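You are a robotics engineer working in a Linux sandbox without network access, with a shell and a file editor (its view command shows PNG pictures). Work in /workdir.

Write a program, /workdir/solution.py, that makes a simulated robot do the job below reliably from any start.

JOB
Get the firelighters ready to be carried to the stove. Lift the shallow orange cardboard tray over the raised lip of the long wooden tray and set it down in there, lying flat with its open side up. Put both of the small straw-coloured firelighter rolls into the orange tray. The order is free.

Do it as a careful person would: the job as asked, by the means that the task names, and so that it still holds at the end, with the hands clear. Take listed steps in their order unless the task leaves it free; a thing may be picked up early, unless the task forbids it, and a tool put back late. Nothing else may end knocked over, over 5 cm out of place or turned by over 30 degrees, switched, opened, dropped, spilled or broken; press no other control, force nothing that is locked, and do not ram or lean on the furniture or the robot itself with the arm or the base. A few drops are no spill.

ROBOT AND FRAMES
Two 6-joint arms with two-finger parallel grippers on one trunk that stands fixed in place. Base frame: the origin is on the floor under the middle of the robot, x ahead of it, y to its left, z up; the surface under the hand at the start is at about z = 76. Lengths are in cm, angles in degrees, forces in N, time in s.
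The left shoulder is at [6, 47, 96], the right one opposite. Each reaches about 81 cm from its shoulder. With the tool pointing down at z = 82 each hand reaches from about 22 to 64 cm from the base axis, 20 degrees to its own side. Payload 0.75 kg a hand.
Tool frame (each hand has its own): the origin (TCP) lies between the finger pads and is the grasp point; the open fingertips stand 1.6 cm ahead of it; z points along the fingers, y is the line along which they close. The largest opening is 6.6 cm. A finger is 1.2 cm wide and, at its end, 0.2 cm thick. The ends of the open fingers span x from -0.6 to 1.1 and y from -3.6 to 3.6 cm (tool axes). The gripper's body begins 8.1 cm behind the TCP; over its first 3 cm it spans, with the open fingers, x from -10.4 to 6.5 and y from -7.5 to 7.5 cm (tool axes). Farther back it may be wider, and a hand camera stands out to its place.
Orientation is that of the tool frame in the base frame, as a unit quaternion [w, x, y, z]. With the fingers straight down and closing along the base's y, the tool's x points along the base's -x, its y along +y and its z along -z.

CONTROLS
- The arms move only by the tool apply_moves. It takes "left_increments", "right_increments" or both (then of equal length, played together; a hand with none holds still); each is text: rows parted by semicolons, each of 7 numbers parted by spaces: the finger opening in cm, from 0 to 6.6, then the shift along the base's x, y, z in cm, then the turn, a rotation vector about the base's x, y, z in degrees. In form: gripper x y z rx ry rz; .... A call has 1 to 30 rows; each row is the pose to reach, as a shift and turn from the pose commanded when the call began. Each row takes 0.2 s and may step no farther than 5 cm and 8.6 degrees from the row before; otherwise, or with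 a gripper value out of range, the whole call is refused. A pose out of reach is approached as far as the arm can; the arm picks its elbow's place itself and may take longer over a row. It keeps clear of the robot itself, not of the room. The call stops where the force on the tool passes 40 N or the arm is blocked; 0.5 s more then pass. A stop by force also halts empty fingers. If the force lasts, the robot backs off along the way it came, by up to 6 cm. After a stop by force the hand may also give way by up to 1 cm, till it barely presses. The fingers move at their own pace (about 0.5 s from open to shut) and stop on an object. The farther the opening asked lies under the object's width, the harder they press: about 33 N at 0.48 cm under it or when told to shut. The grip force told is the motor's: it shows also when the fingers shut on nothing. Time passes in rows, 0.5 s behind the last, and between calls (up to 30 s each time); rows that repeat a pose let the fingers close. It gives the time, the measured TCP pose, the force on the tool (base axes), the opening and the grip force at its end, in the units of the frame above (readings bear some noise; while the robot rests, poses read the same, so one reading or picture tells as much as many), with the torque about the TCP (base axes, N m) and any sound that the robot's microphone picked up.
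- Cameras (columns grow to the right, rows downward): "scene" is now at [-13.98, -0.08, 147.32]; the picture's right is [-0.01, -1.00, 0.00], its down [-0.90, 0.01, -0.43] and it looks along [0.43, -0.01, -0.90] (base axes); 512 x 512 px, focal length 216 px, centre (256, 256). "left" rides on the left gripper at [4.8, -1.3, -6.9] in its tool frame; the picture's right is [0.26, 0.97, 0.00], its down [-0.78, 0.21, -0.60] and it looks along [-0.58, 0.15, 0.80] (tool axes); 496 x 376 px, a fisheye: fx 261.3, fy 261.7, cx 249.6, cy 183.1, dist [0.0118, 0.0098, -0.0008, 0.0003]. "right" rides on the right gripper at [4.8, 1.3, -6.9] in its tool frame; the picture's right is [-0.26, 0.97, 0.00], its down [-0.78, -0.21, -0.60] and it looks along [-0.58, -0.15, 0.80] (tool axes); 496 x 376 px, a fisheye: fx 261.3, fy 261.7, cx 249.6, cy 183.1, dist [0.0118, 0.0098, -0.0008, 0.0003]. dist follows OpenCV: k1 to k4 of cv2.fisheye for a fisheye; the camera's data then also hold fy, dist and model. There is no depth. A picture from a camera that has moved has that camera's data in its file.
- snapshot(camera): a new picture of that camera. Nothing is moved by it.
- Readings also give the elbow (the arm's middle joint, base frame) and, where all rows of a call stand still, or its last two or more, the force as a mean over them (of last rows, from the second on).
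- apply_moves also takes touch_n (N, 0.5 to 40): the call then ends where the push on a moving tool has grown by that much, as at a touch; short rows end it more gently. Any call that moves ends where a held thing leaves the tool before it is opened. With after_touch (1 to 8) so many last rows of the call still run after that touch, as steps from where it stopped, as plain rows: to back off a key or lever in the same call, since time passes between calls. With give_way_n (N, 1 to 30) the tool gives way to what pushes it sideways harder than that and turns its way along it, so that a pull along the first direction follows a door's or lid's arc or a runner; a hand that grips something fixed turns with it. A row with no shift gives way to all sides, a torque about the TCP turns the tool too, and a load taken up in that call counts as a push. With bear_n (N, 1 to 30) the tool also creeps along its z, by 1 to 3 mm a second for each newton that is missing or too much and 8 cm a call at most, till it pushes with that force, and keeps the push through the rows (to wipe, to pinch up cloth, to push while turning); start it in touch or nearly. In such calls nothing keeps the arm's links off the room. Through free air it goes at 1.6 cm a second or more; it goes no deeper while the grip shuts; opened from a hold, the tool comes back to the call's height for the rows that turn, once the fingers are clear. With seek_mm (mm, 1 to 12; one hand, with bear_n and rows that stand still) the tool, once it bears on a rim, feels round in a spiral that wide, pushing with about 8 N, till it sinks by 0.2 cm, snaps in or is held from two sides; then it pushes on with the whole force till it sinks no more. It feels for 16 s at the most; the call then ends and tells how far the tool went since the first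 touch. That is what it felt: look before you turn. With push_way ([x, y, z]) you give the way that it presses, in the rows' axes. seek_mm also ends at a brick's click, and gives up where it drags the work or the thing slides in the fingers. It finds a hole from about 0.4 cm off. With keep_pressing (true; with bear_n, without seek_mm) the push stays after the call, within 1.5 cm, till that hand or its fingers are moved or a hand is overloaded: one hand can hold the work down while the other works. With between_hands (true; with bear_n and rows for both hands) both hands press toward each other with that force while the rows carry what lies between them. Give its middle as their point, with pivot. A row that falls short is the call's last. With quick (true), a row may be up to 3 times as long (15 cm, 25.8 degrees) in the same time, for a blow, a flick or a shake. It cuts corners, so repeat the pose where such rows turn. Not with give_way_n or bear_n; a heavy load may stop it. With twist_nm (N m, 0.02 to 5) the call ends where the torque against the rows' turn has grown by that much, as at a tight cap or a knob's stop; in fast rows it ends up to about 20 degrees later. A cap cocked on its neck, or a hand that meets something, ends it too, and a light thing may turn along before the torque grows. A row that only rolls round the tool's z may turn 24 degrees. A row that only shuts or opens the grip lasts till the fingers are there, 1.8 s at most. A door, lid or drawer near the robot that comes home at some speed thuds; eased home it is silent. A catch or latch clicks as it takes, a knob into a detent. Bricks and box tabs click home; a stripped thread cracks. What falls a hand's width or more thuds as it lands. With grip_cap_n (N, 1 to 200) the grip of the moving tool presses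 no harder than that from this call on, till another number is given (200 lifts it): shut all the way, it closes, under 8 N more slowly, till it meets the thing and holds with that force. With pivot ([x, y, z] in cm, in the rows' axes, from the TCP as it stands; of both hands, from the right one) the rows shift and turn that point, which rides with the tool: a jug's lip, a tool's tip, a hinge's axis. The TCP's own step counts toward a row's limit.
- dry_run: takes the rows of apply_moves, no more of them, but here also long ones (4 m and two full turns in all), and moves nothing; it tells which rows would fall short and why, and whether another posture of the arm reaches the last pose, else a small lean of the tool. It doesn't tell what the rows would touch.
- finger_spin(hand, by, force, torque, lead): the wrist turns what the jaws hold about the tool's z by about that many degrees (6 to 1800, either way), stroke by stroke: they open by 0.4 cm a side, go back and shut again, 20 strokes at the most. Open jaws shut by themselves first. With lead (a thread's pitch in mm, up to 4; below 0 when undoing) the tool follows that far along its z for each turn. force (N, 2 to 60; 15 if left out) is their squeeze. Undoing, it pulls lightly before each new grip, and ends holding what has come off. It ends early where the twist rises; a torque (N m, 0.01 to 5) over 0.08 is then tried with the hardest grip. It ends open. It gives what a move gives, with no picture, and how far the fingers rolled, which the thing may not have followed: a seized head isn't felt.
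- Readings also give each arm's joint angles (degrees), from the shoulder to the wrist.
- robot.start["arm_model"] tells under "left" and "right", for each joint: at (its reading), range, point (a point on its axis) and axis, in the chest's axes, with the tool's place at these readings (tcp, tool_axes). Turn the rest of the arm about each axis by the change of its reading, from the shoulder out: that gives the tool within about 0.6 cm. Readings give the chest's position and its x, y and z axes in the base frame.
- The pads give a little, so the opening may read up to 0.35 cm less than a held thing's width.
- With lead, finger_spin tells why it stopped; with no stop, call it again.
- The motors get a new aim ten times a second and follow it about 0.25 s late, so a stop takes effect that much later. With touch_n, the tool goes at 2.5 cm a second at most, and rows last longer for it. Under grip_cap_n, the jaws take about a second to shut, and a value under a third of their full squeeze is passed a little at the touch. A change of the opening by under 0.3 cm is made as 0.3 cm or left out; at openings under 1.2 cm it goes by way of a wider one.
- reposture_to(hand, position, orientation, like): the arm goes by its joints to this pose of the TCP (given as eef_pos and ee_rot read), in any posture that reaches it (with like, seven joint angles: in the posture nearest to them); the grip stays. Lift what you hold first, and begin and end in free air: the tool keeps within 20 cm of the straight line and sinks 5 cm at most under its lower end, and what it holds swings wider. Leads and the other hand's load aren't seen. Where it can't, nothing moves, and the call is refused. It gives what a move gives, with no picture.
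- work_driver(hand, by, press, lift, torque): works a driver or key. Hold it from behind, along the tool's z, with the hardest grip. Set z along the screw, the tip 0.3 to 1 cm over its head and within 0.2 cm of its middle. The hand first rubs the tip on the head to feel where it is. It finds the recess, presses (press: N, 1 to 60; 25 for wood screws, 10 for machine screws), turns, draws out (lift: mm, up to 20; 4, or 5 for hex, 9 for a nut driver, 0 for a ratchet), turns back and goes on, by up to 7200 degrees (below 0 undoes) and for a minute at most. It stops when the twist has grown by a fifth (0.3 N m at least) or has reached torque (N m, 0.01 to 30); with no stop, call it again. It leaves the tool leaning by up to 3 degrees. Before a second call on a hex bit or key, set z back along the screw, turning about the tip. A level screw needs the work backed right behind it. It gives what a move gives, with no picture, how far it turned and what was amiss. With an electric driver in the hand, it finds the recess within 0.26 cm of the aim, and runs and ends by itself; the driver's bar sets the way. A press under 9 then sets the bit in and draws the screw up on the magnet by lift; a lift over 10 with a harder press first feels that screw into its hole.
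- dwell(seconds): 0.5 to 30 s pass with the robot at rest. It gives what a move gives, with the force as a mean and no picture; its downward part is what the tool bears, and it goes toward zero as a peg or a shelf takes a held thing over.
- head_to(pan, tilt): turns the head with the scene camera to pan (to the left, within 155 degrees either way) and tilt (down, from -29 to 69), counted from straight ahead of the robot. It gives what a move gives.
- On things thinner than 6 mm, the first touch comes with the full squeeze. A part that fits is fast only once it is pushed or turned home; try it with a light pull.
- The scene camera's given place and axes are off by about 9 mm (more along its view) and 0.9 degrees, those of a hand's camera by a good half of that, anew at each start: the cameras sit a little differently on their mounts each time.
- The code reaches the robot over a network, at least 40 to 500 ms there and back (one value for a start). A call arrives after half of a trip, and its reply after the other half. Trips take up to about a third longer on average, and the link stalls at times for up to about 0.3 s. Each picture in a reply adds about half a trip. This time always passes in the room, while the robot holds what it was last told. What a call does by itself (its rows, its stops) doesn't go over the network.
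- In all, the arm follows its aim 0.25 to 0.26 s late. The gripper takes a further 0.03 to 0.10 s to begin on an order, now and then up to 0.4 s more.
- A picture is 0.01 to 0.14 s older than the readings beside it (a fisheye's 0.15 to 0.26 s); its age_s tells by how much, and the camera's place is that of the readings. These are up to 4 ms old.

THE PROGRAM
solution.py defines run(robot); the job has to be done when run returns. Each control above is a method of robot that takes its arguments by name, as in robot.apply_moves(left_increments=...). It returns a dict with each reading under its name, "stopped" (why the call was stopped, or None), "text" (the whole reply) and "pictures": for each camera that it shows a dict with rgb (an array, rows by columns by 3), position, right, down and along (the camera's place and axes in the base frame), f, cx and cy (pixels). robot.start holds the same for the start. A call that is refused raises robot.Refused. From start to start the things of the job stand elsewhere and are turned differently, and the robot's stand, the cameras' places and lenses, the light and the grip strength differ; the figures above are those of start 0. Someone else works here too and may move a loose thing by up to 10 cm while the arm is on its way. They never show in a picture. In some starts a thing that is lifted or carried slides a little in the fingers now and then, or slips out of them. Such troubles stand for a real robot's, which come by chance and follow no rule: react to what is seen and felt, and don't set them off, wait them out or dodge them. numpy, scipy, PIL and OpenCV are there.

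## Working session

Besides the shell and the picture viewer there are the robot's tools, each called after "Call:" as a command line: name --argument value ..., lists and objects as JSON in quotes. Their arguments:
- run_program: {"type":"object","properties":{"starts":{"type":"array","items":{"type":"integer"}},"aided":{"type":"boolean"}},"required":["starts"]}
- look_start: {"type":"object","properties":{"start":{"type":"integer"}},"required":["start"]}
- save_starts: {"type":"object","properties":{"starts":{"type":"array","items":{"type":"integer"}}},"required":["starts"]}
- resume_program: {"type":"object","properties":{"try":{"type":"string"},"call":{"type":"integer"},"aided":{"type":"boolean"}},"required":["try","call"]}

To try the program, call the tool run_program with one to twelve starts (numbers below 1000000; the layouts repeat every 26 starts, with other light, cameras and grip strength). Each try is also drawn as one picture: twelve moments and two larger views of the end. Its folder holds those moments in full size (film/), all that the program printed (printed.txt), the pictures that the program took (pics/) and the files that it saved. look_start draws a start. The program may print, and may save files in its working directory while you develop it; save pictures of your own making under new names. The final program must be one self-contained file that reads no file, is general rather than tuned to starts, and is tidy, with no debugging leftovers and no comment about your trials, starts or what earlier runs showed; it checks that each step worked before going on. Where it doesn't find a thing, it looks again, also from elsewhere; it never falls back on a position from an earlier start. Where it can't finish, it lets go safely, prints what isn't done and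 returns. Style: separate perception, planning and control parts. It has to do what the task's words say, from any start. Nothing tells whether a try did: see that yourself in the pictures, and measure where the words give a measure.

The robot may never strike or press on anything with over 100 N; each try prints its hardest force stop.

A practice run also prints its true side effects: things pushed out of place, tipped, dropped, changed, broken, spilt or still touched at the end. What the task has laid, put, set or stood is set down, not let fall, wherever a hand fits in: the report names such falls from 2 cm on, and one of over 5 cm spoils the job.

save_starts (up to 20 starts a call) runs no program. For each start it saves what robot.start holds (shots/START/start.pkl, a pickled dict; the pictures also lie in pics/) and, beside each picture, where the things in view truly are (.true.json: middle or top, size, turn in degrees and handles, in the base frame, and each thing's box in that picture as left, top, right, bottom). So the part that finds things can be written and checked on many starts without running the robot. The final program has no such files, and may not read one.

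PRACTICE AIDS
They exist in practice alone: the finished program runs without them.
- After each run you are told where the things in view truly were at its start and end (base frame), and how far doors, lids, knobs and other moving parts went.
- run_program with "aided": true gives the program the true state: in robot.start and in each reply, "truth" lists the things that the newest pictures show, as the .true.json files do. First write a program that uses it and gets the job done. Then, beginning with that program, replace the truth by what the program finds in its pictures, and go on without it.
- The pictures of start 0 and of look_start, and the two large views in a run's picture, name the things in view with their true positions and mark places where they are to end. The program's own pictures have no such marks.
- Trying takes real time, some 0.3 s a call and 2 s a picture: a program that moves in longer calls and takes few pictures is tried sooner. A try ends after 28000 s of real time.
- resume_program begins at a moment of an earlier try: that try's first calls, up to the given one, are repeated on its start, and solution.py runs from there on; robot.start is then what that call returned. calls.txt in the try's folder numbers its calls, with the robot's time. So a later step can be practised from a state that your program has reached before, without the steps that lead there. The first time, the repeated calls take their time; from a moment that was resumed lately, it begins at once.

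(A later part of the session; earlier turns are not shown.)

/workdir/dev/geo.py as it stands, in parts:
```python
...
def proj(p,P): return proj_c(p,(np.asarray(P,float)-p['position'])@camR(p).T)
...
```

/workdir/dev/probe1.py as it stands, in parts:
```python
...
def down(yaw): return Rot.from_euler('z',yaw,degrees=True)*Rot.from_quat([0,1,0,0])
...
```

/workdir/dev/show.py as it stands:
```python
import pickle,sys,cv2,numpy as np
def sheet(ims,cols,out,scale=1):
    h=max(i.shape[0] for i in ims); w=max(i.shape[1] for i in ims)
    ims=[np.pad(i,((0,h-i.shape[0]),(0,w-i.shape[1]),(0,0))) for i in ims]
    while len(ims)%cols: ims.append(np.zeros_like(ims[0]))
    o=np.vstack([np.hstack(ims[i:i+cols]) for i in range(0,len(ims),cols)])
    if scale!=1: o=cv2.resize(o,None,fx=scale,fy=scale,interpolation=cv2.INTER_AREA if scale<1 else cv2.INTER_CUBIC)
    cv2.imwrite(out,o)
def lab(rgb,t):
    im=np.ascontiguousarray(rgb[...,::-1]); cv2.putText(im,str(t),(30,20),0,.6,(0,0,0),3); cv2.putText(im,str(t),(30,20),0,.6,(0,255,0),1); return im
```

View /workdir/v/a.png

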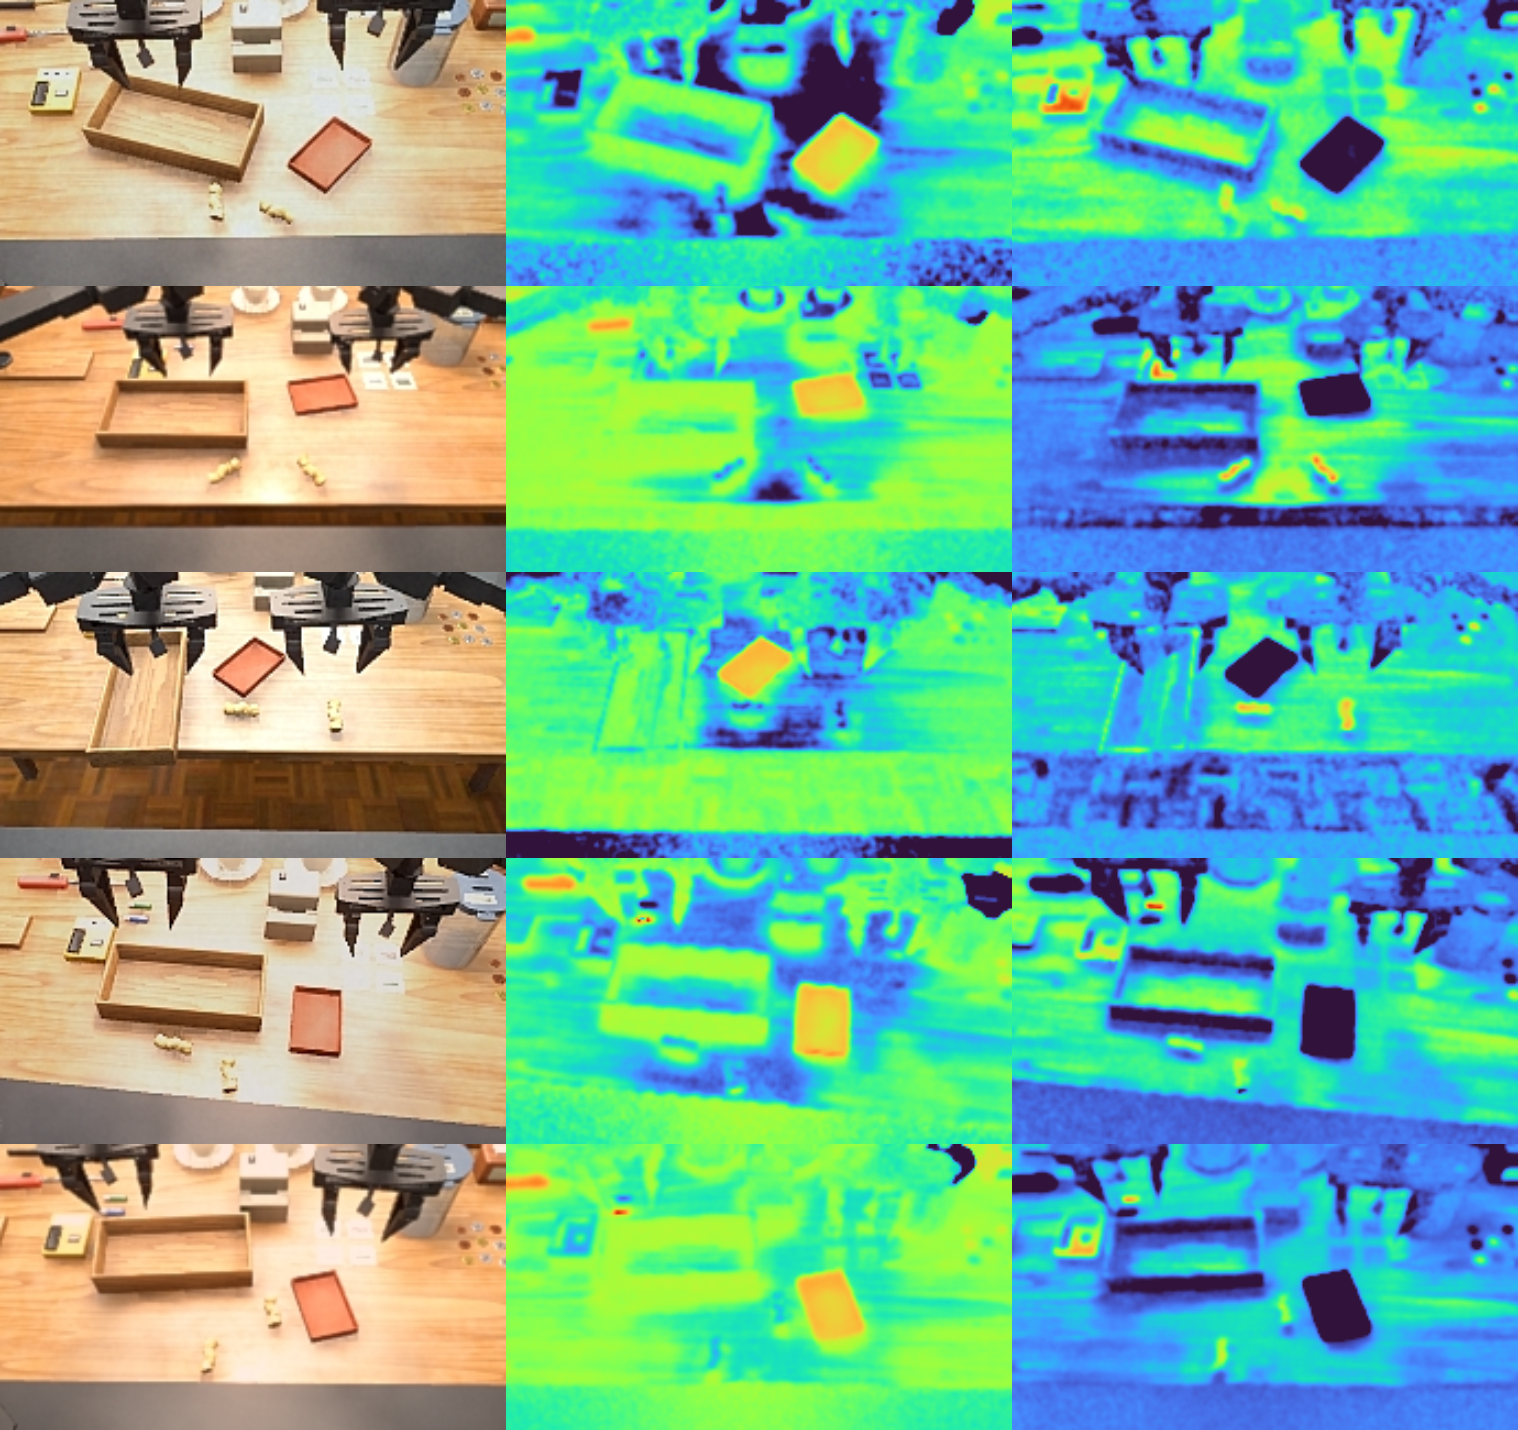

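View /workdir/v/b.png

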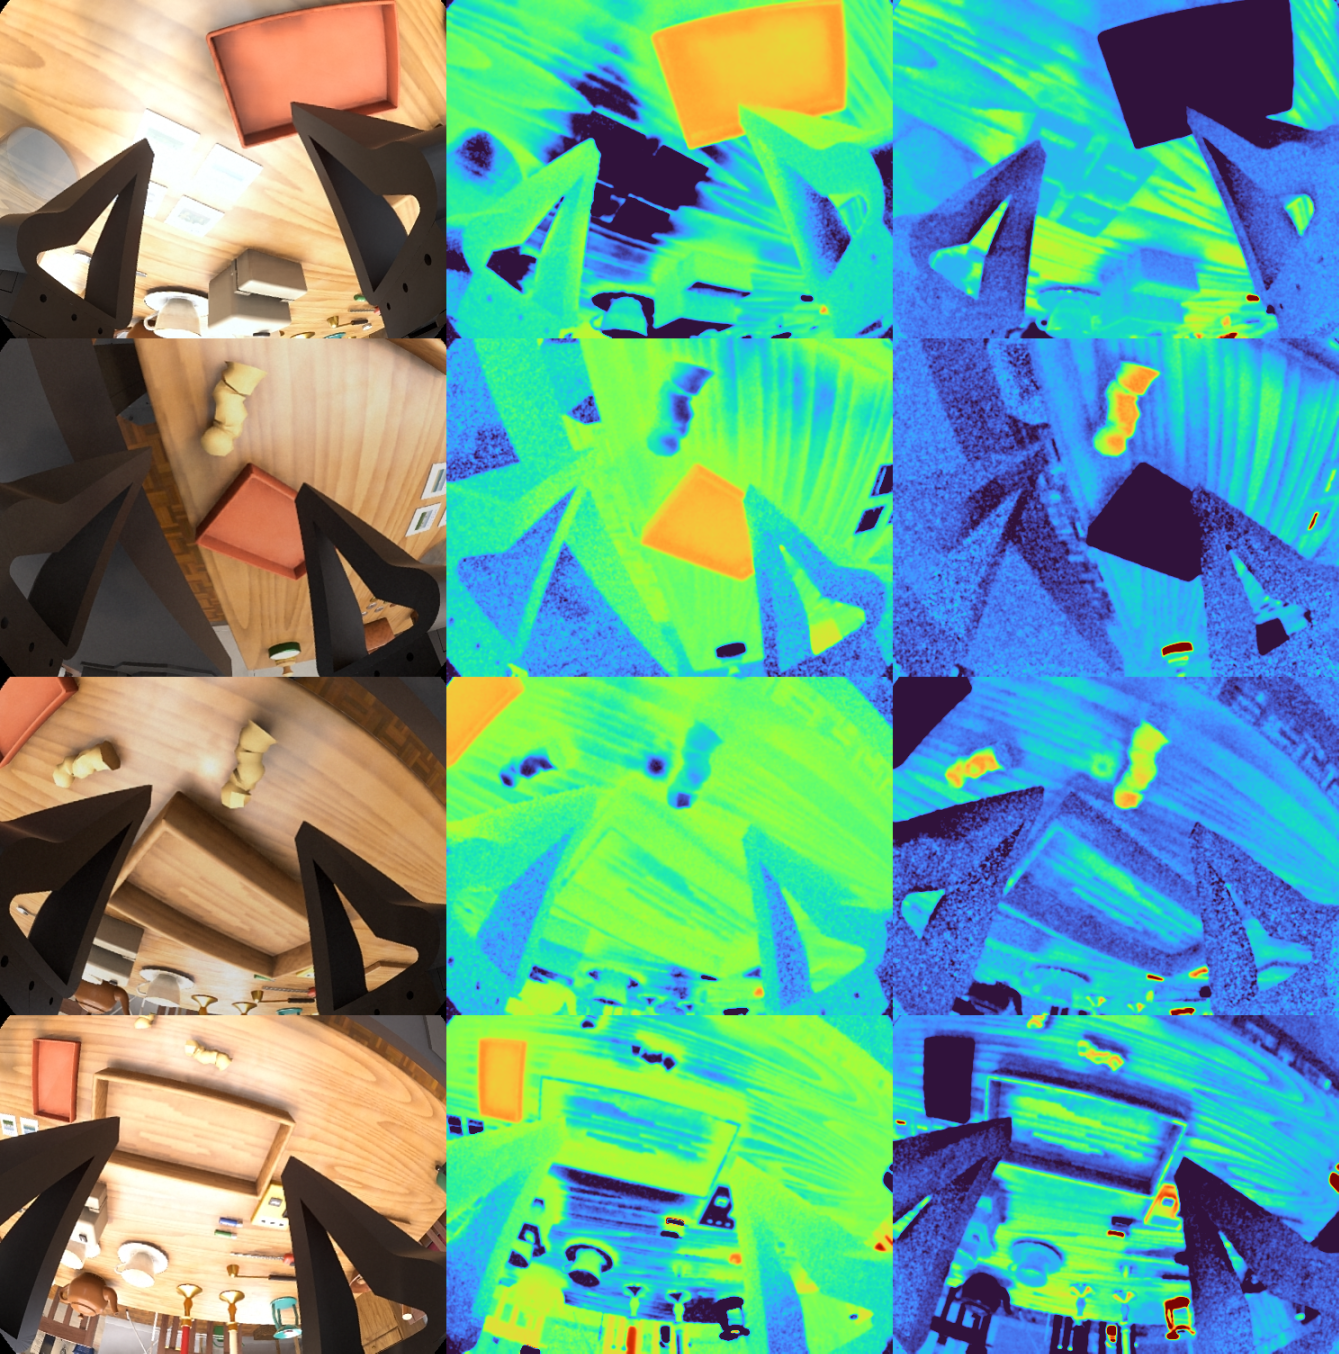

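```bash
cd /workdir; cat > dev/data.py <<'E'
import pickle,json,os,numpy as np
def start(s):
    d=pickle.load(open(f'/workdir/shots/{s}/start.pkl','rb')); T={}
    for c in ['scene','left','right']:
        T[c]=json.load(open(f'/workdir/shots/{s}/pics/000_{c}.true.json'))['things']
    return d,T
def named(T,n): return [t for t in T if t['name']==n]
E
python3 - <<'E'
import pickle,sys; sys.path.insert(0,'dev')
from show import *; from geo import *; from data import *
np.set_printoptions(precision=2,suppress=True,linewidth=200)
S=3
xs=np.arange(18,62,1/S); ys=np.arange(-32,36,1/S)
X,Y=np.meshgrid(xs,ys,indexing='ij'); P=np.stack([X,Y,np.full_like(X,77.3)],-1)
def kern(a):
    r=np.arange(-18,19)/S; x,y=np.meshgrid(r,r,indexing='ij'); u=x*np.cos(a)+y*np.sin(a); v=-x*np.sin(a)+y*np.cos(a)
    d=np.hypot(np.maximum(np.abs(u)-1.9,0),v)
    core=(d<1.05).astype('f4'); ring=(d>1.7)&(d<2.8)
    parts=[ring&(v>0.8)&(abs(u)<2.8),ring&(v<-0.8)&(abs(u)<2.8),ring&(u>2.8),ring&(u<-2.8)]
    return core/core.sum(),[q.astype('f4')/q.sum() for q in parts]
K=[kern(a) for a in np.radians(np.arange(0,180,15))]
F={'yel':lambda R,G,B:(2*G-R-B)/(R+30),'gb':lambda R,G,B:(G-B)/(G+30),'mix':lambda R,G,B:(1.6*G-0.6*R-B)/(G+30),'mix2':lambda R,G,B:(1.8*G-0.8*R-B)/(G+30),'lin':lambda R,G,B:(1.7*G-0.7*R-B)/255,'lin2':lambda R,G,B:(1.5*G-0.6*R-B)/255}
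res={k:[] for k in F}
for s in range(40):
    d,T=start(s); p=d['pictures']['scene']; uv=proj(p,P).astype('f4')
    im=cv2.remap(p['rgb'].astype('f4'),uv[...,0],uv[...,1],cv2.INTER_LINEAR)
    true=[]
    for t in named(T['scene'],'firelighter'):
        b=t['box']; c=np.array([b[0]+b[2],b[1]+b[3]])/2-.5; true.append(np.linalg.norm(uv-c,axis=-1)<7)
    for k,f in F.items():
        v=f(im[...,0],im[...,1],im[...,2]); best=np.full(v.shape,-9,'f4')
        for core,parts in K:
            r=np.sort([cv2.filter2D(v,-1,q) for q in parts],axis=0)
            best=np.maximum(best,cv2.filter2D(v,-1,core)-(r[-1]+r[-2])/2)
        best[im.max(-1)<130]=-9
        tv=[best[m].max() for m in true]; b2=np.where(true[0]|true[1],-9,best); i=np.unravel_index(b2.argmax(),b2.shape)
        res[k].append((min(tv),b2.max(),X[i],Y[i]))
for k,r in res.items():
    r=np.array(r); print(k,'true min',np.sort(r[:,0])[:6]*10,'false max',np.sort(r[:,1])[-6:]*10,'ratio',np.sort(r[:,0]/r[:,1])[:8]); w=np.argsort(r[:,0]/r[:,1])[:5]; print('    ',[(int(i),r[i,2:].round().tolist()) for i in w])
E
```

```text
yel true min [0.48 0.49 0.51 0.53 0.56 0.59] false max [1.38 1.45 1.45 1.61 1.63 1.65] ratio [0.41 0.44 0.5  0.51 0.51 0.57 0.59 0.61]
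     [(21, [62.0, 29.0]), (16, [50.0, 36.0]), (32, [62.0, -29.0]), (0, [52.0, 36.0]), (7, [52.0, 30.0])]
gb true min [0.43 0.43 0.54 0.57 0.58 0.61] false max [1.56 1.57 1.65 1.74 1.8  2.03] ratio [0.39 0.39 0.43 0.43 0.5  0.54 0.56 0.56]
     [(0, [50.0, 35.0]), (4, [54.0, 36.0]), (20, [22.0, 24.0]), (30, [24.0, -20.0]), (39, [24.0, 13.0])]
mix true min [0.62 0.64 0.66 0.67 0.69 0.74] false max [1.14 1.19 1.27 1.35 1.38 1.41] ratio [0.6  0.61 0.64 0.65 0.67 0.69 0.71 0.77]
     [(7, [50.0, 33.0]), (0, [51.0, 36.0]), (19, [62.0, -5.0]), (39, [58.0, 31.0]), (32, [62.0, -29.0])]
mix2 true min [0.58 0.59 0.66 0.66 0.67 0.68] false max [1.3  1.36 1.5  1.52 1.59 1.95] ratio [0.49 0.53 0.56 0.58 0.61 0.62 0.62 0.72]
     [(19, [62.0, -5.0]), (7, [51.0, 34.0]), (21, [62.0, 29.0]), (32, [62.0, -29.0]), (37, [62.0, 36.0])]
lin true min [0.53 0.55 0.56 0.6  0.64 0.65] false max [1.34 1.35 1.37 1.48 1.51 1.63] ratio [0.54 0.59 0.6  0.61 0.65 0.66 0.67 0.69]
     [(7, [52.0, 30.0]), (32, [62.0, -29.0]), (9, [57.0, 25.0]), (16, [50.0, 36.0]), (33, [52.0, 30.0])]
lin2 true min [0.56 0.6  0.61 0.66 0.68 0.68] false max [1.07 1.16 1.17 1.2  1.22 1.27] ratio [0.62 0.69 0.8  0.82 0.83 0.86 0.86 0.89]
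     [(39, [58.0, 31.0]), (0, [52.0, 36.0]), (9, [57.0, 24.0]), (29, [55.0, 26.0]), (34, [51.0, 36.0])]
```

```bash
cd /workdir; mkdir -p src; cat > src/1_geometry.py <<'E'
"""Set the orange cardboard tray into the wooden tray and lay both firelighter rolls into it.

The program repeats look - plan - act until it sees the job done:
  perception  finds the things with the head camera and measures them closely with a hand camera,
  planning    picks the hand, the grasp and the place, by way of the table if no hand reaches both,
  control     moves the arms and checks every step by sight and feel.

"Carton" is the orange cardboard tray, "tray" the wooden one. Lengths are in cm, angles in
degrees, poses are 4 x 4 matrices in the base frame.
"""
from dataclasses import dataclass, replace
from itertools import product

import cv2
import numpy as np
from scipy import ndimage
from scipy.optimize import least_squares
from scipy.spatial.transform import Rotation

# ======================================================================================
# Geometry and the things of the job
# ======================================================================================

TABLE_Z = 76.0
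UP = np.array([0.0, 0.0, 1.0])


def pose(position=(0, 0, 0), turn=(0, 0, 0)):
    """One pose or many, from positions and rotation vectors."""
    position, turn = np.broadcast_arrays(np.asarray(position, float), np.asarray(turn, float))
    out = np.zeros(position.shape[:-1] + (4, 4))
    axes = Rotation.from_rotvec(np.radians(turn).reshape(-1, 3)).as_matrix()
    out[..., :3, :3] = axes.reshape(position.shape[:-1] + (3, 3))
    out[..., :3, 3] = position
    out[..., 3, 3] = 1.0
    return out


def level_poses(x, y, z, yaw):
    x, y, z, yaw = np.broadcast_arrays(x, y, z, yaw)
    return pose(np.stack([x, y, z], -1), yaw[..., None] * UP)


def transform(frames, points):
    """Points (n, 3) carried by one pose or by each of many."""
    return points @ np.swapaxes(frames[..., :3, :3], -1, -2) + frames[..., None, :3, 3]


def shifted(frames, by):
    out = np.array(frames)
    out[..., :3, 3] += by
    return out


def difference(a, b):
    """The shift and the turn, in base axes, that lead from pose a to pose b."""
    turn = Rotation.from_matrix(b[:3, :3] @ a[:3, :3].T).as_rotvec(degrees=True)
    return np.concatenate([b[:3, 3] - a[:3, 3], turn])


def displaced(frame, step):
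    """The pose after a step of the kind that difference() gives."""
    out = shifted(frame, step[:3])
    out[:3, :3] = pose(turn=step[3:])[:3, :3] @ frame[:3, :3]
    return out


def wrapped(angle):
    return (angle + 180.0) % 360.0 - 180.0


def norm(vectors):
    return np.linalg.norm(vectors, axis=-1)


def rectangle(half_x, half_y, z, spacing=1.0):
    """Points along the outline of a level rectangle."""
    corners = np.array([[1, 1], [-1, 1], [-1, -1], [1, -1], [1, 1]]) * [half_x, half_y]
    sides = [np.linspace(a, b, int(np.ceil(norm(b - a) / spacing)), endpoint=False)
             for a, b in zip(corners, corners[1:])]
    flat = np.concatenate(sides)
    return np.column_stack([flat, np.full(len(flat), z)])


@dataclass(frozen=True)
class Shape:
    """A box; with a wall thickness it is open at the top."""
    name: str
    size: tuple
    wall: float = 0.0
    floor: float = 0.0

    @property
    def half(self):
        return np.array(self.size) / 2

    @property
    def corners(self):
        return np.array(list(product((-1, 1), repeat=3))) * self.half

    @property
    def floor_z(self):
        return self.floor - self.half[2]


CARTON = Shape("orange tray", (14.0, 9.0, 2.0), wall=0.3, floor=0.25)
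TRAY = Shape("wooden tray", (30.0, 15.0, 5.0), wall=0.7, floor=0.6)
ROLL = Shape("firelighter roll", (6.0, 2.4, 2.5))


@dataclass(eq=False)
class Thing:
    shape: Shape
    pose: np.ndarray

    @property
    def centre(self):
        return self.pose[:3, 3]

    @property
    def tilt(self):
        return np.degrees(np.arccos(np.clip(self.pose[2, 2], -1, 1)))

    @property
    def corners(self):
        return transform(self.pose, self.shape.corners)

    def local(self, points):
        return (points - self.centre) @ self.pose[:3, :3]

    def distance(self, points):
        """How far points are from the thing or, if it is open, from its walls. Room under it does not count."""
        local, half = self.local(points), self.shape.half
        over_x, over_y = np.abs(local[..., 0]) - half[0], np.abs(local[..., 1]) - half[1]
        aside = np.hypot(np.maximum(over_x, 0), np.maximum(over_y, 0))
        if self.shape.wall:
            aside = np.maximum(aside, -np.maximum(over_x, over_y) - self.shape.wall)
        return np.hypot(aside, np.maximum(local[..., 2] - half[2], 0))

    def surrounds(self, points, slack=0.0):
        """Whether points lie within the walls, seen from above."""
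        return np.all(np.abs(self.local(points)[..., :2]) <= self.shape.half[:2] - self.shape.wall + slack, axis=-1)


DECK = Thing(Shape("the robot's deck", (60.0, 140.0, 20.0)), pose((-10.9, 0.0, 73.3)))
E
cat > src/3_planning.py <<'E'


# ======================================================================================
# Planning
# ======================================================================================

POINTING_DOWN = pose(turn=(0, 180, 0))
FINGERTIP = np.array([0.25, 0.0, 1.6])    # between the fingertips, tool frame
WIDE_OPEN = 6.6
HOVER = 10.0                              # the hand comes to and leaves a place this high above it
MIN_CLEARANCE = 0.35
AMPLE_CLEARANCE = 2.0
RELAY_COST = 2.0


def gripper_points(opening):
    """Points on the fingers, the rail, the camera and the rear bracket, tool frame."""
    points = []
    for back in np.arange(0.0, 9.7, 0.8):
        share = min(back / 6.0, 1.0)
        across = np.linspace(-0.4 - 2.4 * share, 0.9 + 1.8 * share, 2 + int(2.5 * share))
        inner, outer = opening / 2, opening / 2 + min(0.25 + 0.42 * back, 2.6)
        depths = (inner, outer) if back < 3 else (outer,)
        points += [(x, side * y, 1.6 - back) for x in across for y in depths for side in (-1, 1)]
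    rail = rectangle(3.5, 7.5, -8.1, 1.5)
    camera = rectangle(1.3, 2.4, -5.9, 1.5) + (5.2, 0, 0)
    bracket = rectangle(3.4, 2.5, -8.1, 1.8) + (-7.0, 0, 0)
    return np.concatenate([points, rail, camera, bracket])


def underside(shape):
    return rectangle(*shape.half[:2], -shape.half[2])


def lean_and_heading(tools):
    """Split tool orientations into a lean from the vertical (rotation vector) and a heading about it."""
    along, across = tools[..., :3, 2], tools[..., :3, 0]
    axis = np.cross(-UP, along)
    angle = np.degrees(np.arctan2(norm(axis), -along[..., 2]))
    lean = axis * (angle / np.maximum(norm(axis), 1e-9))[..., None]
    upright = across - (along - UP) * (-across[..., 2] / (1 - along[..., 2]))[..., None]
    return lean, np.degrees(np.arctan2(-upright[..., 1], -upright[..., 0]))


class Reach:
    """Which tool poses an arm can take, and the ways between them."""

    def __init__(self, model, chest):
        joints = np.array(model["point"])
        self.shoulder = joints[1] + chest
        self.span = norm(joints[3] - joints[1]) + norm(joints[5] - joints[3])
        self.hand_length = norm(np.array(model["tcp"]) - joints[5])

    def to_wrist(self, tools):
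        return tools[..., :3, 3] - self.hand_length * tools[..., :3, 2] - self.shoulder

    def bearing(self, tools):
        wrist = self.to_wrist(tools)
        return np.degrees(np.arctan2(wrist[..., 1], wrist[..., 0]))

    def cost(self, tools):
        """How awkward it is to work at these poses; infinite where the arm cannot."""
        lean, heading = lean_and_heading(tools)
        twist = np.abs(wrapped(heading - self.bearing(tools)))
        wrist = self.to_wrist(shifted(tools, HOVER * UP))
        spare = self.span - norm(wrist)
        inward = -np.sum(tools[..., :3, 2] * wrist, -1) / norm(wrist)
        cost = (np.maximum(6.0 - spare, 0) / 4) ** 2 + (norm(lean) / 25) ** 2 + 0.5 * (twist / 150) ** 4
        return np.where((spare > 1.0) & (twist < 155) & (norm(lean) < 42) & (inward < 0.55), cost, np.inf)

    def way(self, start, end, shares):
        """Poses along the straight way; the hand turns the way round that the wrist allows."""
        ends = np.array([start, end])
        lean, heading = lean_and_heading(ends)
        heading = self.bearing(ends) + wrapped(heading - self.bearing(ends))
        mix = np.column_stack([1 - shares, shares])
        return pose(mix @ ends[:, :3, 3], mix @ lean) @ pose(turn=(mix @ heading)[:, None] * UP) @ POINTING_DOWN


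@dataclass
class Options:
    """Poses to choose from, with what speaks against each."""
    poses: np.ndarray
    costs: np.ndarray

    def __getitem__(self, which):
        return Options(self.poses[which], self.costs[which])

    def feasible(self):
        return self[np.isfinite(self.costs)]


def wall_grasps():
    """Pinches on the carton's walls, in the carton's frame. The hand may lean along the wall."""
    poses, costs = [], []
    for wall, flip, place, lean in product(range(4), (0, 180), (-1, -0.5, 0, 0.5, 1), range(-35, 36, 7)):
        half_length, half_depth = CARTON.half[:2] if wall % 2 == 0 else CARTON.half[1::-1]
        along = place * (half_length - 2.6)
        height = CARTON.floor_z + 0.4 + 0.6 * abs(np.sin(np.radians(lean)))
        poses.append(pose(turn=90 * wall * UP) @ pose((along, half_depth - CARTON.wall / 2, height), (0, lean, 0))
                     @ pose(turn=flip * UP) @ POINTING_DOWN @ pose(-FINGERTIP))
        costs.append((along / 4) ** 2)
    return Options(np.array(poses), np.array(costs))


def roll_grasps():
    """Grasps across a roll, in the roll's frame."""
    poses, costs = [], []
    for flip, along, pitch, bank in product((0, 180), (-1, 0, 1), range(-35, 36, 7), range(-18, 19, 9)):
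        height = -ROLL.half[2] + 0.45 + 0.6 * abs(np.sin(np.radians(pitch))) + 2.0 * abs(np.sin(np.radians(bank)))
        poses.append(pose((0, 0, height), (bank, 0, 0)) @ pose((along, 0, 0), (0, pitch, 0))
                     @ pose(turn=flip * UP) @ POINTING_DOWN @ pose(-FINGERTIP))
        costs.append(0.3 * along ** 2 + (bank / 18) ** 2)
    return Options(np.array(poses), np.array(costs))


@dataclass(frozen=True)
class Handling:
    """How a kind of thing is gripped."""
    grasps: Options
    openings: tuple     # on the way down, the preferred one first
    release: float      # opening for letting go
    squeeze: float      # N
    held: tuple         # range of the opening while the thing is in the fingers


HANDLING = {
    CARTON: Handling(wall_grasps(), openings=(3.8, 2.4), release=1.8, squeeze=8.0, held=(0.08, 1.0)),
    ROLL: Handling(roll_grasps(), openings=(5.6, 4.2), release=3.6, squeeze=8.0, held=(1.5, 3.8)),
}


def places_within(shape, container):
    """Poses for a thing on the floor of its container."""
    z = container.shape.floor_z + shape.half[2]
    if shape is CARTON:
        spots = [(x, y, yaw, (x / 6) ** 2)
                 for x, y, yaw in product((-5, -2.5, 0, 2.5, 5), (-0.8, 0, 0.8), (0, 180))]
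    else:
        spots = [(end * x, 0, yaw, 0.01 * abs(wrapped(2 * yaw - 180)) / 2)
                 for end, x, yaw in product((-1, 1), (2.4, 3.1), (60, 90, 120, 240, 270, 300))]
        spots += [(end * 2.6, y, yaw, 0.6) for end, y, yaw in product((-1, 1), (-1.2, 0, 1.2), (0, 180))]
    x, y, yaw, costs = np.array(spots, float).T
    return Options(container.pose @ level_poses(x, y, z, yaw), costs)


@dataclass
class Transfer:
    """One pick and place."""
    hand: str
    thing: Thing
    grasp: np.ndarray       # the tool in the thing's frame
    opening: float
    place: np.ndarray       # where the thing is to lie
    container: Thing        # None for a place on the table
    cost: float


class Planner:
    def __init__(self, reaches, scene):
        self.reaches, self.scene = reaches, scene

    def clearance(self, points, without=None):
        """Least distance from each set of points (..., n, 3) to the room and the things in it."""
        distances = [thing.distance(points) for thing in [DECK, *self.scene.things] if thing is not without]
        return np.min(distances + [self.scene.ground.distance(points)], axis=(0, -1))

    @staticmethod
    def crowding(clearance):
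        return np.where(clearance > MIN_CLEARANCE, np.maximum(AMPLE_CLEARANCE - clearance, 0) ** 2, np.inf)

    def tool_costs(self, hand, tools, opening, without=None):
        costs = self.reaches[hand].cost(tools)
        flat_costs, flat_tools, body = costs.reshape(-1), tools.reshape(-1, 4, 4), gripper_points(opening)
        reachable = np.flatnonzero(np.isfinite(flat_costs))
        for part in np.array_split(reachable, 1 + len(reachable) // 500):
            flat_costs[part] += self.crowding(self.clearance(transform(flat_tools[part], body), without))
        return flat_costs.reshape(costs.shape)

    def pick_costs(self, hand, thing):
        """The cost of each grasp on a thing, and the opening to come down with."""
        handling = HANDLING[thing.shape]
        tools = thing.pose @ handling.grasps.poses
        passed = None if thing.shape.wall else thing
        costs = np.array([self.tool_costs(hand, tools, opening, passed) + 0.8 * rank
                          for rank, opening in enumerate(handling.openings)])
        return handling.grasps.costs + costs.min(0), np.array(handling.openings)[costs.argmin(0)]

    def roomy(self, thing, places):
        """The places where the thing itself fits, the tight ones at a higher cost."""
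        outline = transform(places.poses, underside(thing.shape))
        weight = 1.0 if thing.shape is CARTON else 0.5
        return Options(places.poses, places.costs + weight * self.crowding(self.clearance(outline, thing))).feasible()

    def put_costs(self, hand, thing, grasps, places):
        """Costs (place, grasp) of setting a thing down."""
        tools = places.poses[:, None] @ grasps[None]
        return places.costs[:, None] + self.tool_costs(hand, tools, HANDLING[thing.shape].release, thing)

    def best_transfer(self, hand, thing, places, container):
        costs, openings = self.pick_costs(hand, thing)
        usable = np.argsort(costs)[:min(120, np.isfinite(costs).sum())]
        if not len(usable) or not len(places.costs):
            return None
        grasps = HANDLING[thing.shape].grasps.poses[usable]
        total = costs[usable] + self.put_costs(hand, thing, grasps, places)
        place, grasp = np.unravel_index(total.argmin(), total.shape)
        if np.isinf(total[place, grasp]):
            return None
        return Transfer(hand, thing, grasps[grasp], openings[usable[grasp]], places.poses[place], container,
                        total[place, grasp])

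    def table_places(self, thing):
        """Free places on the table between the arms."""
        x, y, yaw = np.meshgrid(np.arange(22, 56, 1.5), np.arange(-18, 18.1, 1.5), np.arange(0, 180, 22.5))
        poses = level_poses(x.ravel(), y.ravel(), TABLE_Z + thing.shape.half[2], yaw.ravel())
        room = self.scene.ground.room(transform(poses, underside(thing.shape))).min(-1)
        in_tray = self.scene.tray.surrounds(poses[:, :3, 3])
        costs = np.where((room > 1.0) & ~in_tray, (np.maximum(4.0 - room, 0) / 2) ** 2, np.inf)
        return self.roomy(thing, Options(poses, costs).feasible())

    def relay(self, first, second, thing, places):
        """The first hand sets the thing down where the second can take it on to one of the places."""
        handling = HANDLING[thing.shape]
        onward = handling.grasps.costs + self.put_costs(second, thing, handling.grasps.poses, places).min(0)
        grasps = Options(handling.grasps.poses, onward).feasible()
        stops = self.table_places(thing)
        if not len(grasps.costs) or not len(stops.costs):
            return None
        grasps = grasps[np.argsort(grasps.costs)[:60]]
        tools = stops.poses[:, None] @ grasps.poses[None]
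        way = 0.02 * norm(stops.poses[:, :3, 3] - thing.centre)
        first_reach = self.reaches[first].cost(stops.poses[:, None] @ handling.grasps.poses[None, ::7]).min(1)
        rough = stops.costs + way + first_reach + (grasps.costs + self.reaches[second].cost(tools)).min(1)
        short_list = np.argsort(rough)[:120]
        pick = (grasps.costs + self.tool_costs(second, tools[short_list], handling.openings[0], thing)).min(1)
        stops = Options(stops.poses[short_list], (stops.costs + way)[short_list] + pick + RELAY_COST).feasible()
        stops = stops[np.argsort(stops.costs)[:60]]
        both_ways = Options(np.concatenate([stops.poses, stops.poses @ pose(turn=180 * UP)]), np.tile(stops.costs, 2))
        return self.best_transfer(first, thing, both_ways, None)

    def toward(self, thing, container):
        """The best next transfer on the way of a thing into its container."""
        places = self.roomy(thing, places_within(thing.shape, container))
        if not len(places.costs):
            return None
        direct = cheapest(self.best_transfer(hand, thing, places, container) for hand in self.reaches)
        if direct and direct.cost < 2 * RELAY_COST:
            return direct
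        near, far = sorted(self.reaches, key=lambda hand: norm(container.centre - self.reaches[hand].shoulder))
        return cheapest([direct, self.relay(far, near, thing, places)])


def cheapest(transfers):
    return min(filter(None, transfers), key=lambda transfer: transfer.cost, default=None)
E
cat > dev/plantest.py <<'E'
import sys,time; sys.path.insert(0,'/workdir/dev')
from data import *
exec(open('/workdir/src/1_geometry.py').read()); exec(open('/workdir/src/3_planning.py').read())
class G:
    def __init__(s,edge,boxes): s.edge=edge; s.b=boxes
    def distance(s,p): return np.min([b.distance(p) for b in s.b],0)
    def room(s,p): return np.minimum(p[...,0]-max(s.edge,22.8), s.b[-1].distance(p*[1,1,0]))
@dataclass
class Sc:
    tray:Thing; carton:Thing; rolls:list; ground:object
    @property
    def things(s): return [s.tray,s.carton,*s.rolls]
OFF={0:(0,0),1:(0,0),2:(5,-5),3:(0,-10),4:(5,-5),5:(0,0),6:(0,-5),7:(0,-10),8:(0,0),9:(5,-15),10:(5,5),11:(10,0),12:(10,0),13:(5,-5),14:(5,-5),15:(0,0),16:(0,0),17:(5,-5),18:(5,5),19:(15,0),20:(5,-5),21:(0,-5),22:(0,0),23:(0,-10),24:(15,-5),25:(5,-5)}
def th(sh,t): return Thing(sh,level_poses(*t['centre'],t['yaw']))
def scene(s):
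    d,T=start(s); T=T['scene']; ox,oy=OFF[s%26]
    b=[Thing(Shape('jar',(12,12,15)),pose((60.5+ox,-32+oy,83.5))),Thing(Shape('v',(11.2,10,9)),pose((64.3+ox,oy,80.5))),Thing(Shape('sl',(12,11.5,.3)),pose((53.5+ox,-16.75+oy,76.1)))]
    R={h:Reach(d['arm_model'][h],np.array(d['chest position'])) for h in ['left','right']}
    return R,Sc(th(TRAY,named(T,'kindling tray')[0]),th(CARTON,named(T,'firelighter carton')[0]),[th(ROLL,t) for t in named(T,'firelighter')],G(20+ox,b))
def desc(P,t):
    if t is None: return 'NONE'
    a=t.thing.pose@t.grasp; b=t.place@t.grasp
    ca=P.clearance(transform(a,gripper_points(t.opening)),t.thing); cb=P.clearance(transform(b,gripper_points(HANDLING[t.thing.shape].release)),t.thing)
    w='' if t.thing.shape is ROLL else ('S' if abs(t.grasp[0,1])>.7 else 'L')
    return f"{t.hand[0]}{w}{'>in' if t.container else '>(%.0f,%.0f)'%tuple(t.place[:2,3])} c{t.cost:.1f} t{norm(lean_and_heading(a)[0]):.0f} cl{min(ca,9):.1f}/{min(cb,9):.1f}"
if __name__=='__main__':
  for s in map(int,sys.argv[1:]) if sys.argv[1:] else range(26):
    R,S=scene(s); out=[]; t0=time.time()
    for thing,cont in [(S.carton,S.tray)]+[(r,S.carton) for r in S.rolls]:
        for k in range(3):
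            P=Planner(R,S); t=P.toward(thing,cont); out.append(desc(P,t))
            if t is None: break
            thing.pose=t.place
            if t.container: break
        out.append('|')
    print(s,' '.join(out),'%.0fs'%(time.time()-t0),flush=True)
E
python3 dev/plantest.py
```

```text
0 rS>(38,-6) c2.8 t0 cl3.9/2.6 lS>in c0.4 t7 cl1.8/3.1 | l>in c1.2 t11 cl1.7/2.1 | l>in c1.6 t0 cl2.1/0.9 | 1s
1 lS>in c1.1 t14 cl1.6/2.5 | l>in c2.1 t14 cl3.9/1.5 | l>in c1.5 t0 cl2.1/0.9 | 0s
2 rS>(36,-8) c2.7 t0 cl9.0/7.2 lS>in c0.6 t7 cl2.0/3.1 | l>in c0.6 t0 cl4.0/1.6 | l>in c3.4 t9 cl1.1/0.9 | 1s
3 rS>in c1.1 t7 cl2.1/2.0 | l>in c3.1 t17 cl1.2/2.0 | l>in c2.7 t14 cl1.8/0.9 | 0s
4 rL>(34,2) c2.5 t0 cl3.1/4.3 lS>in c0.1 t0 cl2.7/3.8 | l>in c2.2 t11 cl1.5/2.1 | l>in c2.5 t11 cl1.4/1.2 | 1s
5 lS>in c1.2 t14 cl3.3/2.5 | l>in c1.3 t7 cl1.6/1.6 | l>in c1.9 t7 cl2.5/1.5 | 0s
6 rS>(46,-6) c4.5 t0 cl3.9/3.4 lS>in c2.0 t14 cl1.7/2.5 | l>in c1.1 t9 cl1.6/2.1 | l>in c4.8 t17 cl0.9/1.1 | 1s
7 rS>in c1.7 t14 cl2.6/1.8 | l>in c2.9 t11 cl1.0/1.5 | l>in c3.4 t17 cl1.6/0.9 | 0s
8 rS>(42,-2) c2.6 t0 cl6.6/3.2 lS>in c0.3 t7 cl2.9/3.1 | l>in c1.1 t11 cl3.7/2.1 | l>in c1.5 t9 cl4.0/1.2 | 1s
9 rL>(43,-6) c3.9 t0 cl9.0/6.2 lS>in c1.3 t14 cl1.6/2.5 | l>in c3.2 t19 cl3.7/2.3 | l>in c1.9 t9 cl1.7/1.2 | 1s
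10 lS>in c1.2 t7 cl6.5/3.1 | l>in c0.9 t9 cl1.7/2.1 | l>in c1.5 t0 cl3.1/0.9 | 0s
11 rL>(37,-9) c4.2 t0 cl5.5/1.9 lS>in c1.1 t14 cl1.5/2.5 | l>in c3.8 t23 cl4.3/1.8 | l>in c2.4 t11 cl1.4/1.1 | 1s
12 lS>in c2.1 t14 cl3.5/2.5 | l>in c1.7 t11 cl1.1/2.1 | l>in c1.8 t7 cl5.8/0.9 | 0s
13 rL>(34,0) c2.5 t0 cl5.8/4.3 lS>in c0.1 t0 cl3.8/3.8 | l>in c1.6 t17 cl2.2/2.0 | l>in c1.5 t0 cl2.0/0.9 | 1s
14 rS>(34,12) c4.4 t7 cl8.0/2.0 lS>in c0.1 t0 cl3.8/3.8 | l>in c2.4 t17 cl3.8/2.0 | l>in c1.5 t0 cl3.6/0.9 | 1s
15 lS>in c2.2 t21 cl3.8/1.6 | l>in c1.3 t9 cl1.7/1.8 | l>in c1.5 t9 cl2.4/1.2 | 0s
16 rS>(34,-12) c4.2 t0 cl3.1/5.2 lS>in c1.8 t14 cl2.2/2.5 | l>in c1.2 t7 cl1.7/1.6 | l>in c4.2 t11 cl0.9/1.1 | 1s
17 rS>(37,-10) c3.9 t0 cl5.2/8.1 lS>in c1.5 t14 cl2.0/2.2 | l>in c1.4 t11 cl2.7/2.1 | l>in c1.7 t7 cl3.5/0.9 | 1s
18 lS>in c2.2 t14 cl2.0/2.5 | l>in c0.5 t0 cl4.1/1.6 | l>in c1.5 t0 cl2.3/0.9 | 0s
19 lL>in c7.2 t14 cl1.7/0.4 | r>(40,-6) c4.5 t0 cl9.0/3.5 l>in c2.3 t17 cl3.3/2.0 | l>in c1.8 t11 cl5.1/1.2 | 1s
20 rS>(43,-2) c2.9 t7 cl5.5/3.2 lS>in c0.3 t7 cl2.0/3.1 | r>(37,0) c3.2 t7 cl5.3/2.8 l>in c0.7 t7 cl1.8/1.6 | l>in c1.5 t0 cl3.1/0.9 | 2s
21 lS>in c2.2 t14 cl2.1/2.5 | l>in c0.6 t0 cl2.2/1.6 | l>in c2.7 t9 cl1.4/1.2 | 0s
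22 lS>in c2.6 t21 cl2.8/1.9 | l>in c0.9 t9 cl5.0/2.1 | l>in c1.7 t9 cl2.7/1.2 | 0s
23 rS>in c1.7 t14 cl3.2/1.8 | l>in c0.8 t7 cl2.0/1.6 | l>in c3.9 t17 cl1.6/1.1 | 0s
24 rS>(49,-4) c5.2 t7 cl9.0/7.1 lS>in c2.8 t21 cl1.6/2.9 | l>in c1.2 t7 cl2.6/1.6 | l>in c2.4 t11 cl1.7/0.9 | 1s
25 rS>(37,-10) c3.7 t0 cl5.0/6.2 lS>in c1.5 t14 cl1.6/2.5 | l>in c1.5 t17 cl2.4/2.0 | l>in c1.9 t7 cl3.1/0.9 | 1s
```

```bash
cd /workdir; df -h . | tail -1; cat > src/4_arm.py <<'E'


# ======================================================================================
# Control: the arms
# ======================================================================================

ROWS_PER_CALL = 21
TRAVEL_STEP, CARRY_STEP, FINE_STEP = 3.5, 2.5, 0.6    # longest shift of a row
TURN_STEP = 8.0
RISE_LAG = 2.4          # friction keeps a rising tool about this far below its command
TOUCH_N = 11.0


class Setback(Exception):
    """A step did not work out; the table has to be looked at anew."""


class Link:
    """The robot's controls, and its newest readings."""

    def __init__(self, robot):
        self.robot, self.readings = robot, robot.start

    def call(self, control, **arguments):
        try:
            reply = getattr(self.robot, control)(**arguments)
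        except self.robot.Refused as refusal:
            raise Setback(f"{control} was refused: {refusal}") from refusal
        if "left_eef_pos" in reply:
            self.readings = reply
        return reply

    def picture(self, camera):
        return self.call("snapshot", camera=camera)["pictures"][camera]


class Arm:
    """Moves one tool, allowing for the way it trails its command."""

    def __init__(self, link, hand):
        self.link, self.hand = link, hand
        self.reach = Reach(link.readings["arm_model"][hand], np.array(link.readings["chest position"]))
        self.command = self.pose
        self.opening = WIDE_OPEN
        self.trail = np.zeros(6)    # from the command to the tool, as last seen after coming down

    @property
    def pose(self):
        w, x, y, z = self.link.readings[f"{self.hand}_ee_rot"]
        return pose(self.link.readings[f"{self.hand}_eef_pos"], Rotation.from_quat([x, y, z, w]).as_rotvec(degrees=True))

    @property
    def height(self):
        return self.pose[2, 3]

    @property
    def gap(self):
        return self.link.readings[f"{self.hand}_finger_gap"]

    def rows(self, poses):
        steps = (difference(self.command, target) for target in poses)
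        text = "; ".join(" ".join(f"{value:.3f}" for value in (self.opening, *step)) for step in steps)
        return {f"{self.hand}_increments": text}

    def follow(self, target, step, **options):
        """Lead the command to the target, easing in and out. Tells whether it got there."""
        probe = self.reach.way(self.command, target, np.linspace(0, 1, 13))
        parts = np.array([difference(a, b) for a, b in zip(probe, probe[1:])])
        count = 12 * max(norm(parts[:, :3]).max() / step, norm(parts[:, 3:]).max() / TURN_STEP)
        speeds = np.concatenate([[0.35, 0.7], np.ones(max(int(np.ceil(count - 2.1)), 0)), [0.7, 0.35]])
        way = self.reach.way(self.command, target, np.cumsum(speeds) / speeds.sum())
        for poses in np.array_split(way, int(np.ceil(len(way) / ROWS_PER_CALL))):
            reply = self.link.call("apply_moves", **self.rows(poses), **options)
            if reply["stopped"] or "out of reach" in reply["text"]:
                passed = [self.command, *poses]
                self.command = min(passed, key=lambda row: norm(difference(row, self.pose) * [1, 1, 1, .1, .1, .1]))
                return False
            self.command = poses[-1]
        return True

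    def go(self, target, step=TRAVEL_STEP, **options):
        return self.follow(displaced(target, -self.trail), step, **options)

    def come_down(self, target, step=CARRY_STEP, **options):
        arrived = self.go(target, step, **options)
        if arrived:
            self.trail = difference(self.command, self.pose)
        return arrived

    def rise(self, height, step=CARRY_STEP):
        """Go straight up to at least this height. Tells whether nothing stopped the hand."""
        for _ in range(3):
            missing = height - self.height
            if missing < 0.3:
                break
            by = max(height + RISE_LAG - self.command[2, 3], missing)
            if not self.follow(shifted(self.command, by * UP), step):
                return False
        return True

    def grip(self, opening, **options):
        self.opening = opening
        self.link.call("apply_moves", **self.rows([self.command]), **options)

    def can_reach(self, *targets):
        """The robot's own verdict on a way through these poses."""
        ends = [self.command, *targets]
        way = [row for a, b in zip(ends, ends[1:]) for row in self.reach.way(a, b, np.linspace(0.25, 1, 4))]
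        return "fall short" not in self.link.call("dry_run", **self.rows(way))["text"]
E
cat > dev/logtail.py <<'E'


class _Proxy:
    def __init__(s, robot):
        s._r = robot; s.start = robot.start; s.Refused = robot.Refused; s.log = [('start', {}, s._pack(robot.start), '')]; s.truth = robot.start.get('truth')
    def _pack(s, o):
        o = dict(o); o['pictures'] = {c: dict(p, rgb=cv2.imencode('.png', p['rgb'])[1]) for c, p in o.get('pictures', {}).items()}; return o
    def __getattr__(s, name):
        def f(**k):
            import sys
            o = getattr(s._r, name)(**k)
            fr = sys._getframe(); names = []
            while fr: names.append(fr.f_code.co_name); fr = fr.f_back
            tag = '/'.join([n for n in names[::-1] if n not in ('f', 'call', '<module>', 'run', '_run', 'follow', 'go')][-5:])
            s.log.append((name, k, s._pack(o), tag))
            if o.get('pictures'): s.truth = o.get('truth')
            if o.get('stopped') or 'out of reach' in o.get('text', '') or 'sound' in o.get('text','') or 'heard' in o.get('text',''):
                print('   #', len(s.log) - 1, tag, [l[:150] for l in o['text'].split('\n') if not l.startswith(('left_', 'right_', 'chest', 'head', 'time'))])
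            return o
        return f
_run = run
def run(robot):
    import pickle
    p = _Proxy(robot)
    try: _run(p)
    finally: pickle.dump(p.log, open('log.pkl', 'wb'))
E
cat > dev/aided_job.py <<'E'

class G:
    def __init__(s,edge,boxes): s.edge=edge; s.b=boxes
    def distance(s,p): return np.min([b.distance(p) for b in s.b],0)
    def room(s,p): return np.minimum(p[...,0]-max(s.edge,22.8), s.b[-1].distance(p*[1,1,0]))
@dataclass
class Sc:
    tray:Thing; carton:Thing; rolls:list; ground:object
    @property
    def things(s): return [s.tray,s.carton,*s.rolls]
NAMES={CARTON:'firelighter carton',TRAY:'kindling tray',ROLL:'firelighter'}
def truths(robot,sh): return [Thing(sh,level_poses(*t['centre'],t['yaw'])) for t in robot.truth if t['name']==NAMES[sh]]
def brief(robot): return [(t['name'][-6:],t['centre'],t['yaw'],t['tilt']) for t in robot.truth if t['name'] in NAMES.values()]
def park(hand): return pose((24,38 if hand=='left' else -38,103))@POINTING_DOWN
def run(robot):
    link=Link(robot); arms={h:Arm(link,h) for h in ('left','right')}
    for a in arms.values(): a.go(park(a.hand))
    link.call('head_to',pan=0,tilt=55)
    def look(arm,thing):
        link.picture(arm.hand); c=truths(robot,thing.shape)
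        if not c: raise Setback('not seen')
        t=min(c,key=lambda t:norm(t.centre-thing.centre))
        if t.pose[:3,0]@thing.pose[:3,0]<0: t.pose=t.pose@pose(turn=180*UP)
        if norm(t.centre-thing.centre)>1: raise Setback(f'moved {thing.shape.name} {thing.centre} {t.centre} hand {arm.pose[:3,3]}')
        return t
    for it in range(9):
        link.picture('scene'); print('SURVEY',brief(robot))
        v=[t for t in robot.truth if t['name']=='slide viewer']
        if v: ox,oy=v[0]['centre'][0]-64.3,v[0]['centre'][1]
        else:
            sl=np.array([t['centre'] for t in robot.truth if t['name']=='photo slide']); ox,oy=sl[:,0].min()-50,sl[:,1].max()+13.5
        b=[Thing(Shape('jar',(12,12,15)),pose((60.5+ox,-32+oy,83.5))),Thing(Shape('v',(11.2,10,9)),pose((64.3+ox,oy,80.5))),Thing(Shape('sl',(12,11.5,.3)),pose((53.5+ox,-16.75+oy,76.1)))]
        S=Sc(truths(robot,TRAY)[0],truths(robot,CARTON)[0],truths(robot,ROLL),G(20+ox,b))
        P=Planner({h:a.reach for h,a in arms.items()},S)
        if not S.tray.surrounds(S.carton.centre): t=P.toward(S.carton,S.tray)
        else:
            left=[r for r in S.rolls if not S.carton.surrounds(r.centre)]
            if not left: print('DONE'); return
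            t=cheapest(P.toward(r,S.carton) for r in left)
        if t is None: print('NO PLAN'); return
        arm=arms[t.hand]; H=HANDLING[t.thing.shape]; g=t.thing.pose@t.grasp; put=t.place@t.grasp
        print('PLAN',len(robot.log),t.hand,t.thing.shape.name,g[:3,3].round(1),'->',put[:3,3].round(1),'cost %.1f'%t.cost,'lean',norm(lean_and_heading(g)[0]).round(),arm.can_reach(shifted(g,HOVER*UP),g,shifted(g,HOVER*UP),shifted(put,HOVER*UP),put))
        try:
            arm.opening=WIDE_OPEN
            if t.container is S.tray:
                arm.go(shifted(put,17*UP)); arm.come_down(shifted(put,14*UP)); link.picture(arm.hand)
            arm.go(shifted(g,11*UP)); arm.come_down(shifted(g,7.5*UP)); look(arm,t.thing)
            arm.opening=t.opening; arm.come_down(shifted(g,3.3*UP)); look(arm,t.thing)
            ok=arm.come_down(g,FINE_STEP,touch_n=TOUCH_N); e=difference(g,arm.pose); look(arm,t.thing)
            arm.grip(0,grip_cap_n=H.squeeze); print('  grasp err',e.round(2),ok,'gap',arm.gap,link.readings[arm.hand+'_grip_force'])
            if not H.held[0]<arm.gap<H.held[1]: raise Setback('empty')
            lift=6.5 if t.container else 4.2
            ok=arm.rise(g[2,3]+lift); link.picture(arm.hand); print('  lifted',ok,(arm.height-g[2,3]).round(1),arm.gap,brief(robot))
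            if not H.held[0]<arm.gap<H.held[1]: raise Setback('lost')
            above=shifted(put,(arm.command[2,3]-put[2,3])*UP)
            ok=arm.follow(above,CARRY_STEP); link.picture(arm.hand); link.picture('scene'); print('  carried',ok,difference(above,arm.pose).round(1),arm.gap,brief(robot))
            if not H.held[0]<arm.gap<H.held[1]: raise Setback('lost')
            arm.come_down(shifted(put,(5.5 if t.container is S.tray else 3.5)*UP)); link.picture(arm.hand)
            ok=arm.come_down(shifted(put,-0.3*UP),FINE_STEP,touch_n=TOUCH_N); link.picture(arm.hand); print('  down',ok,difference(put,arm.pose).round(2),arm.gap,brief(robot))
            arm.grip(H.release)
        except Setback as s:
            print('SETBACK',s); arm.grip(max(arm.opening,H.release))
        arm.rise(88); link.picture(arm.hand); arm.opening=WIDE_OPEN; arm.go(park(arm.hand))
E
cat src/1_geometry.py src/3_planning.py src/4_arm.py dev/aided_job.py dev/logtail.py > solution.py; python3 -c "import solution"
```

```text
/dev/vda        252G  1.6G   80G   2% /
```

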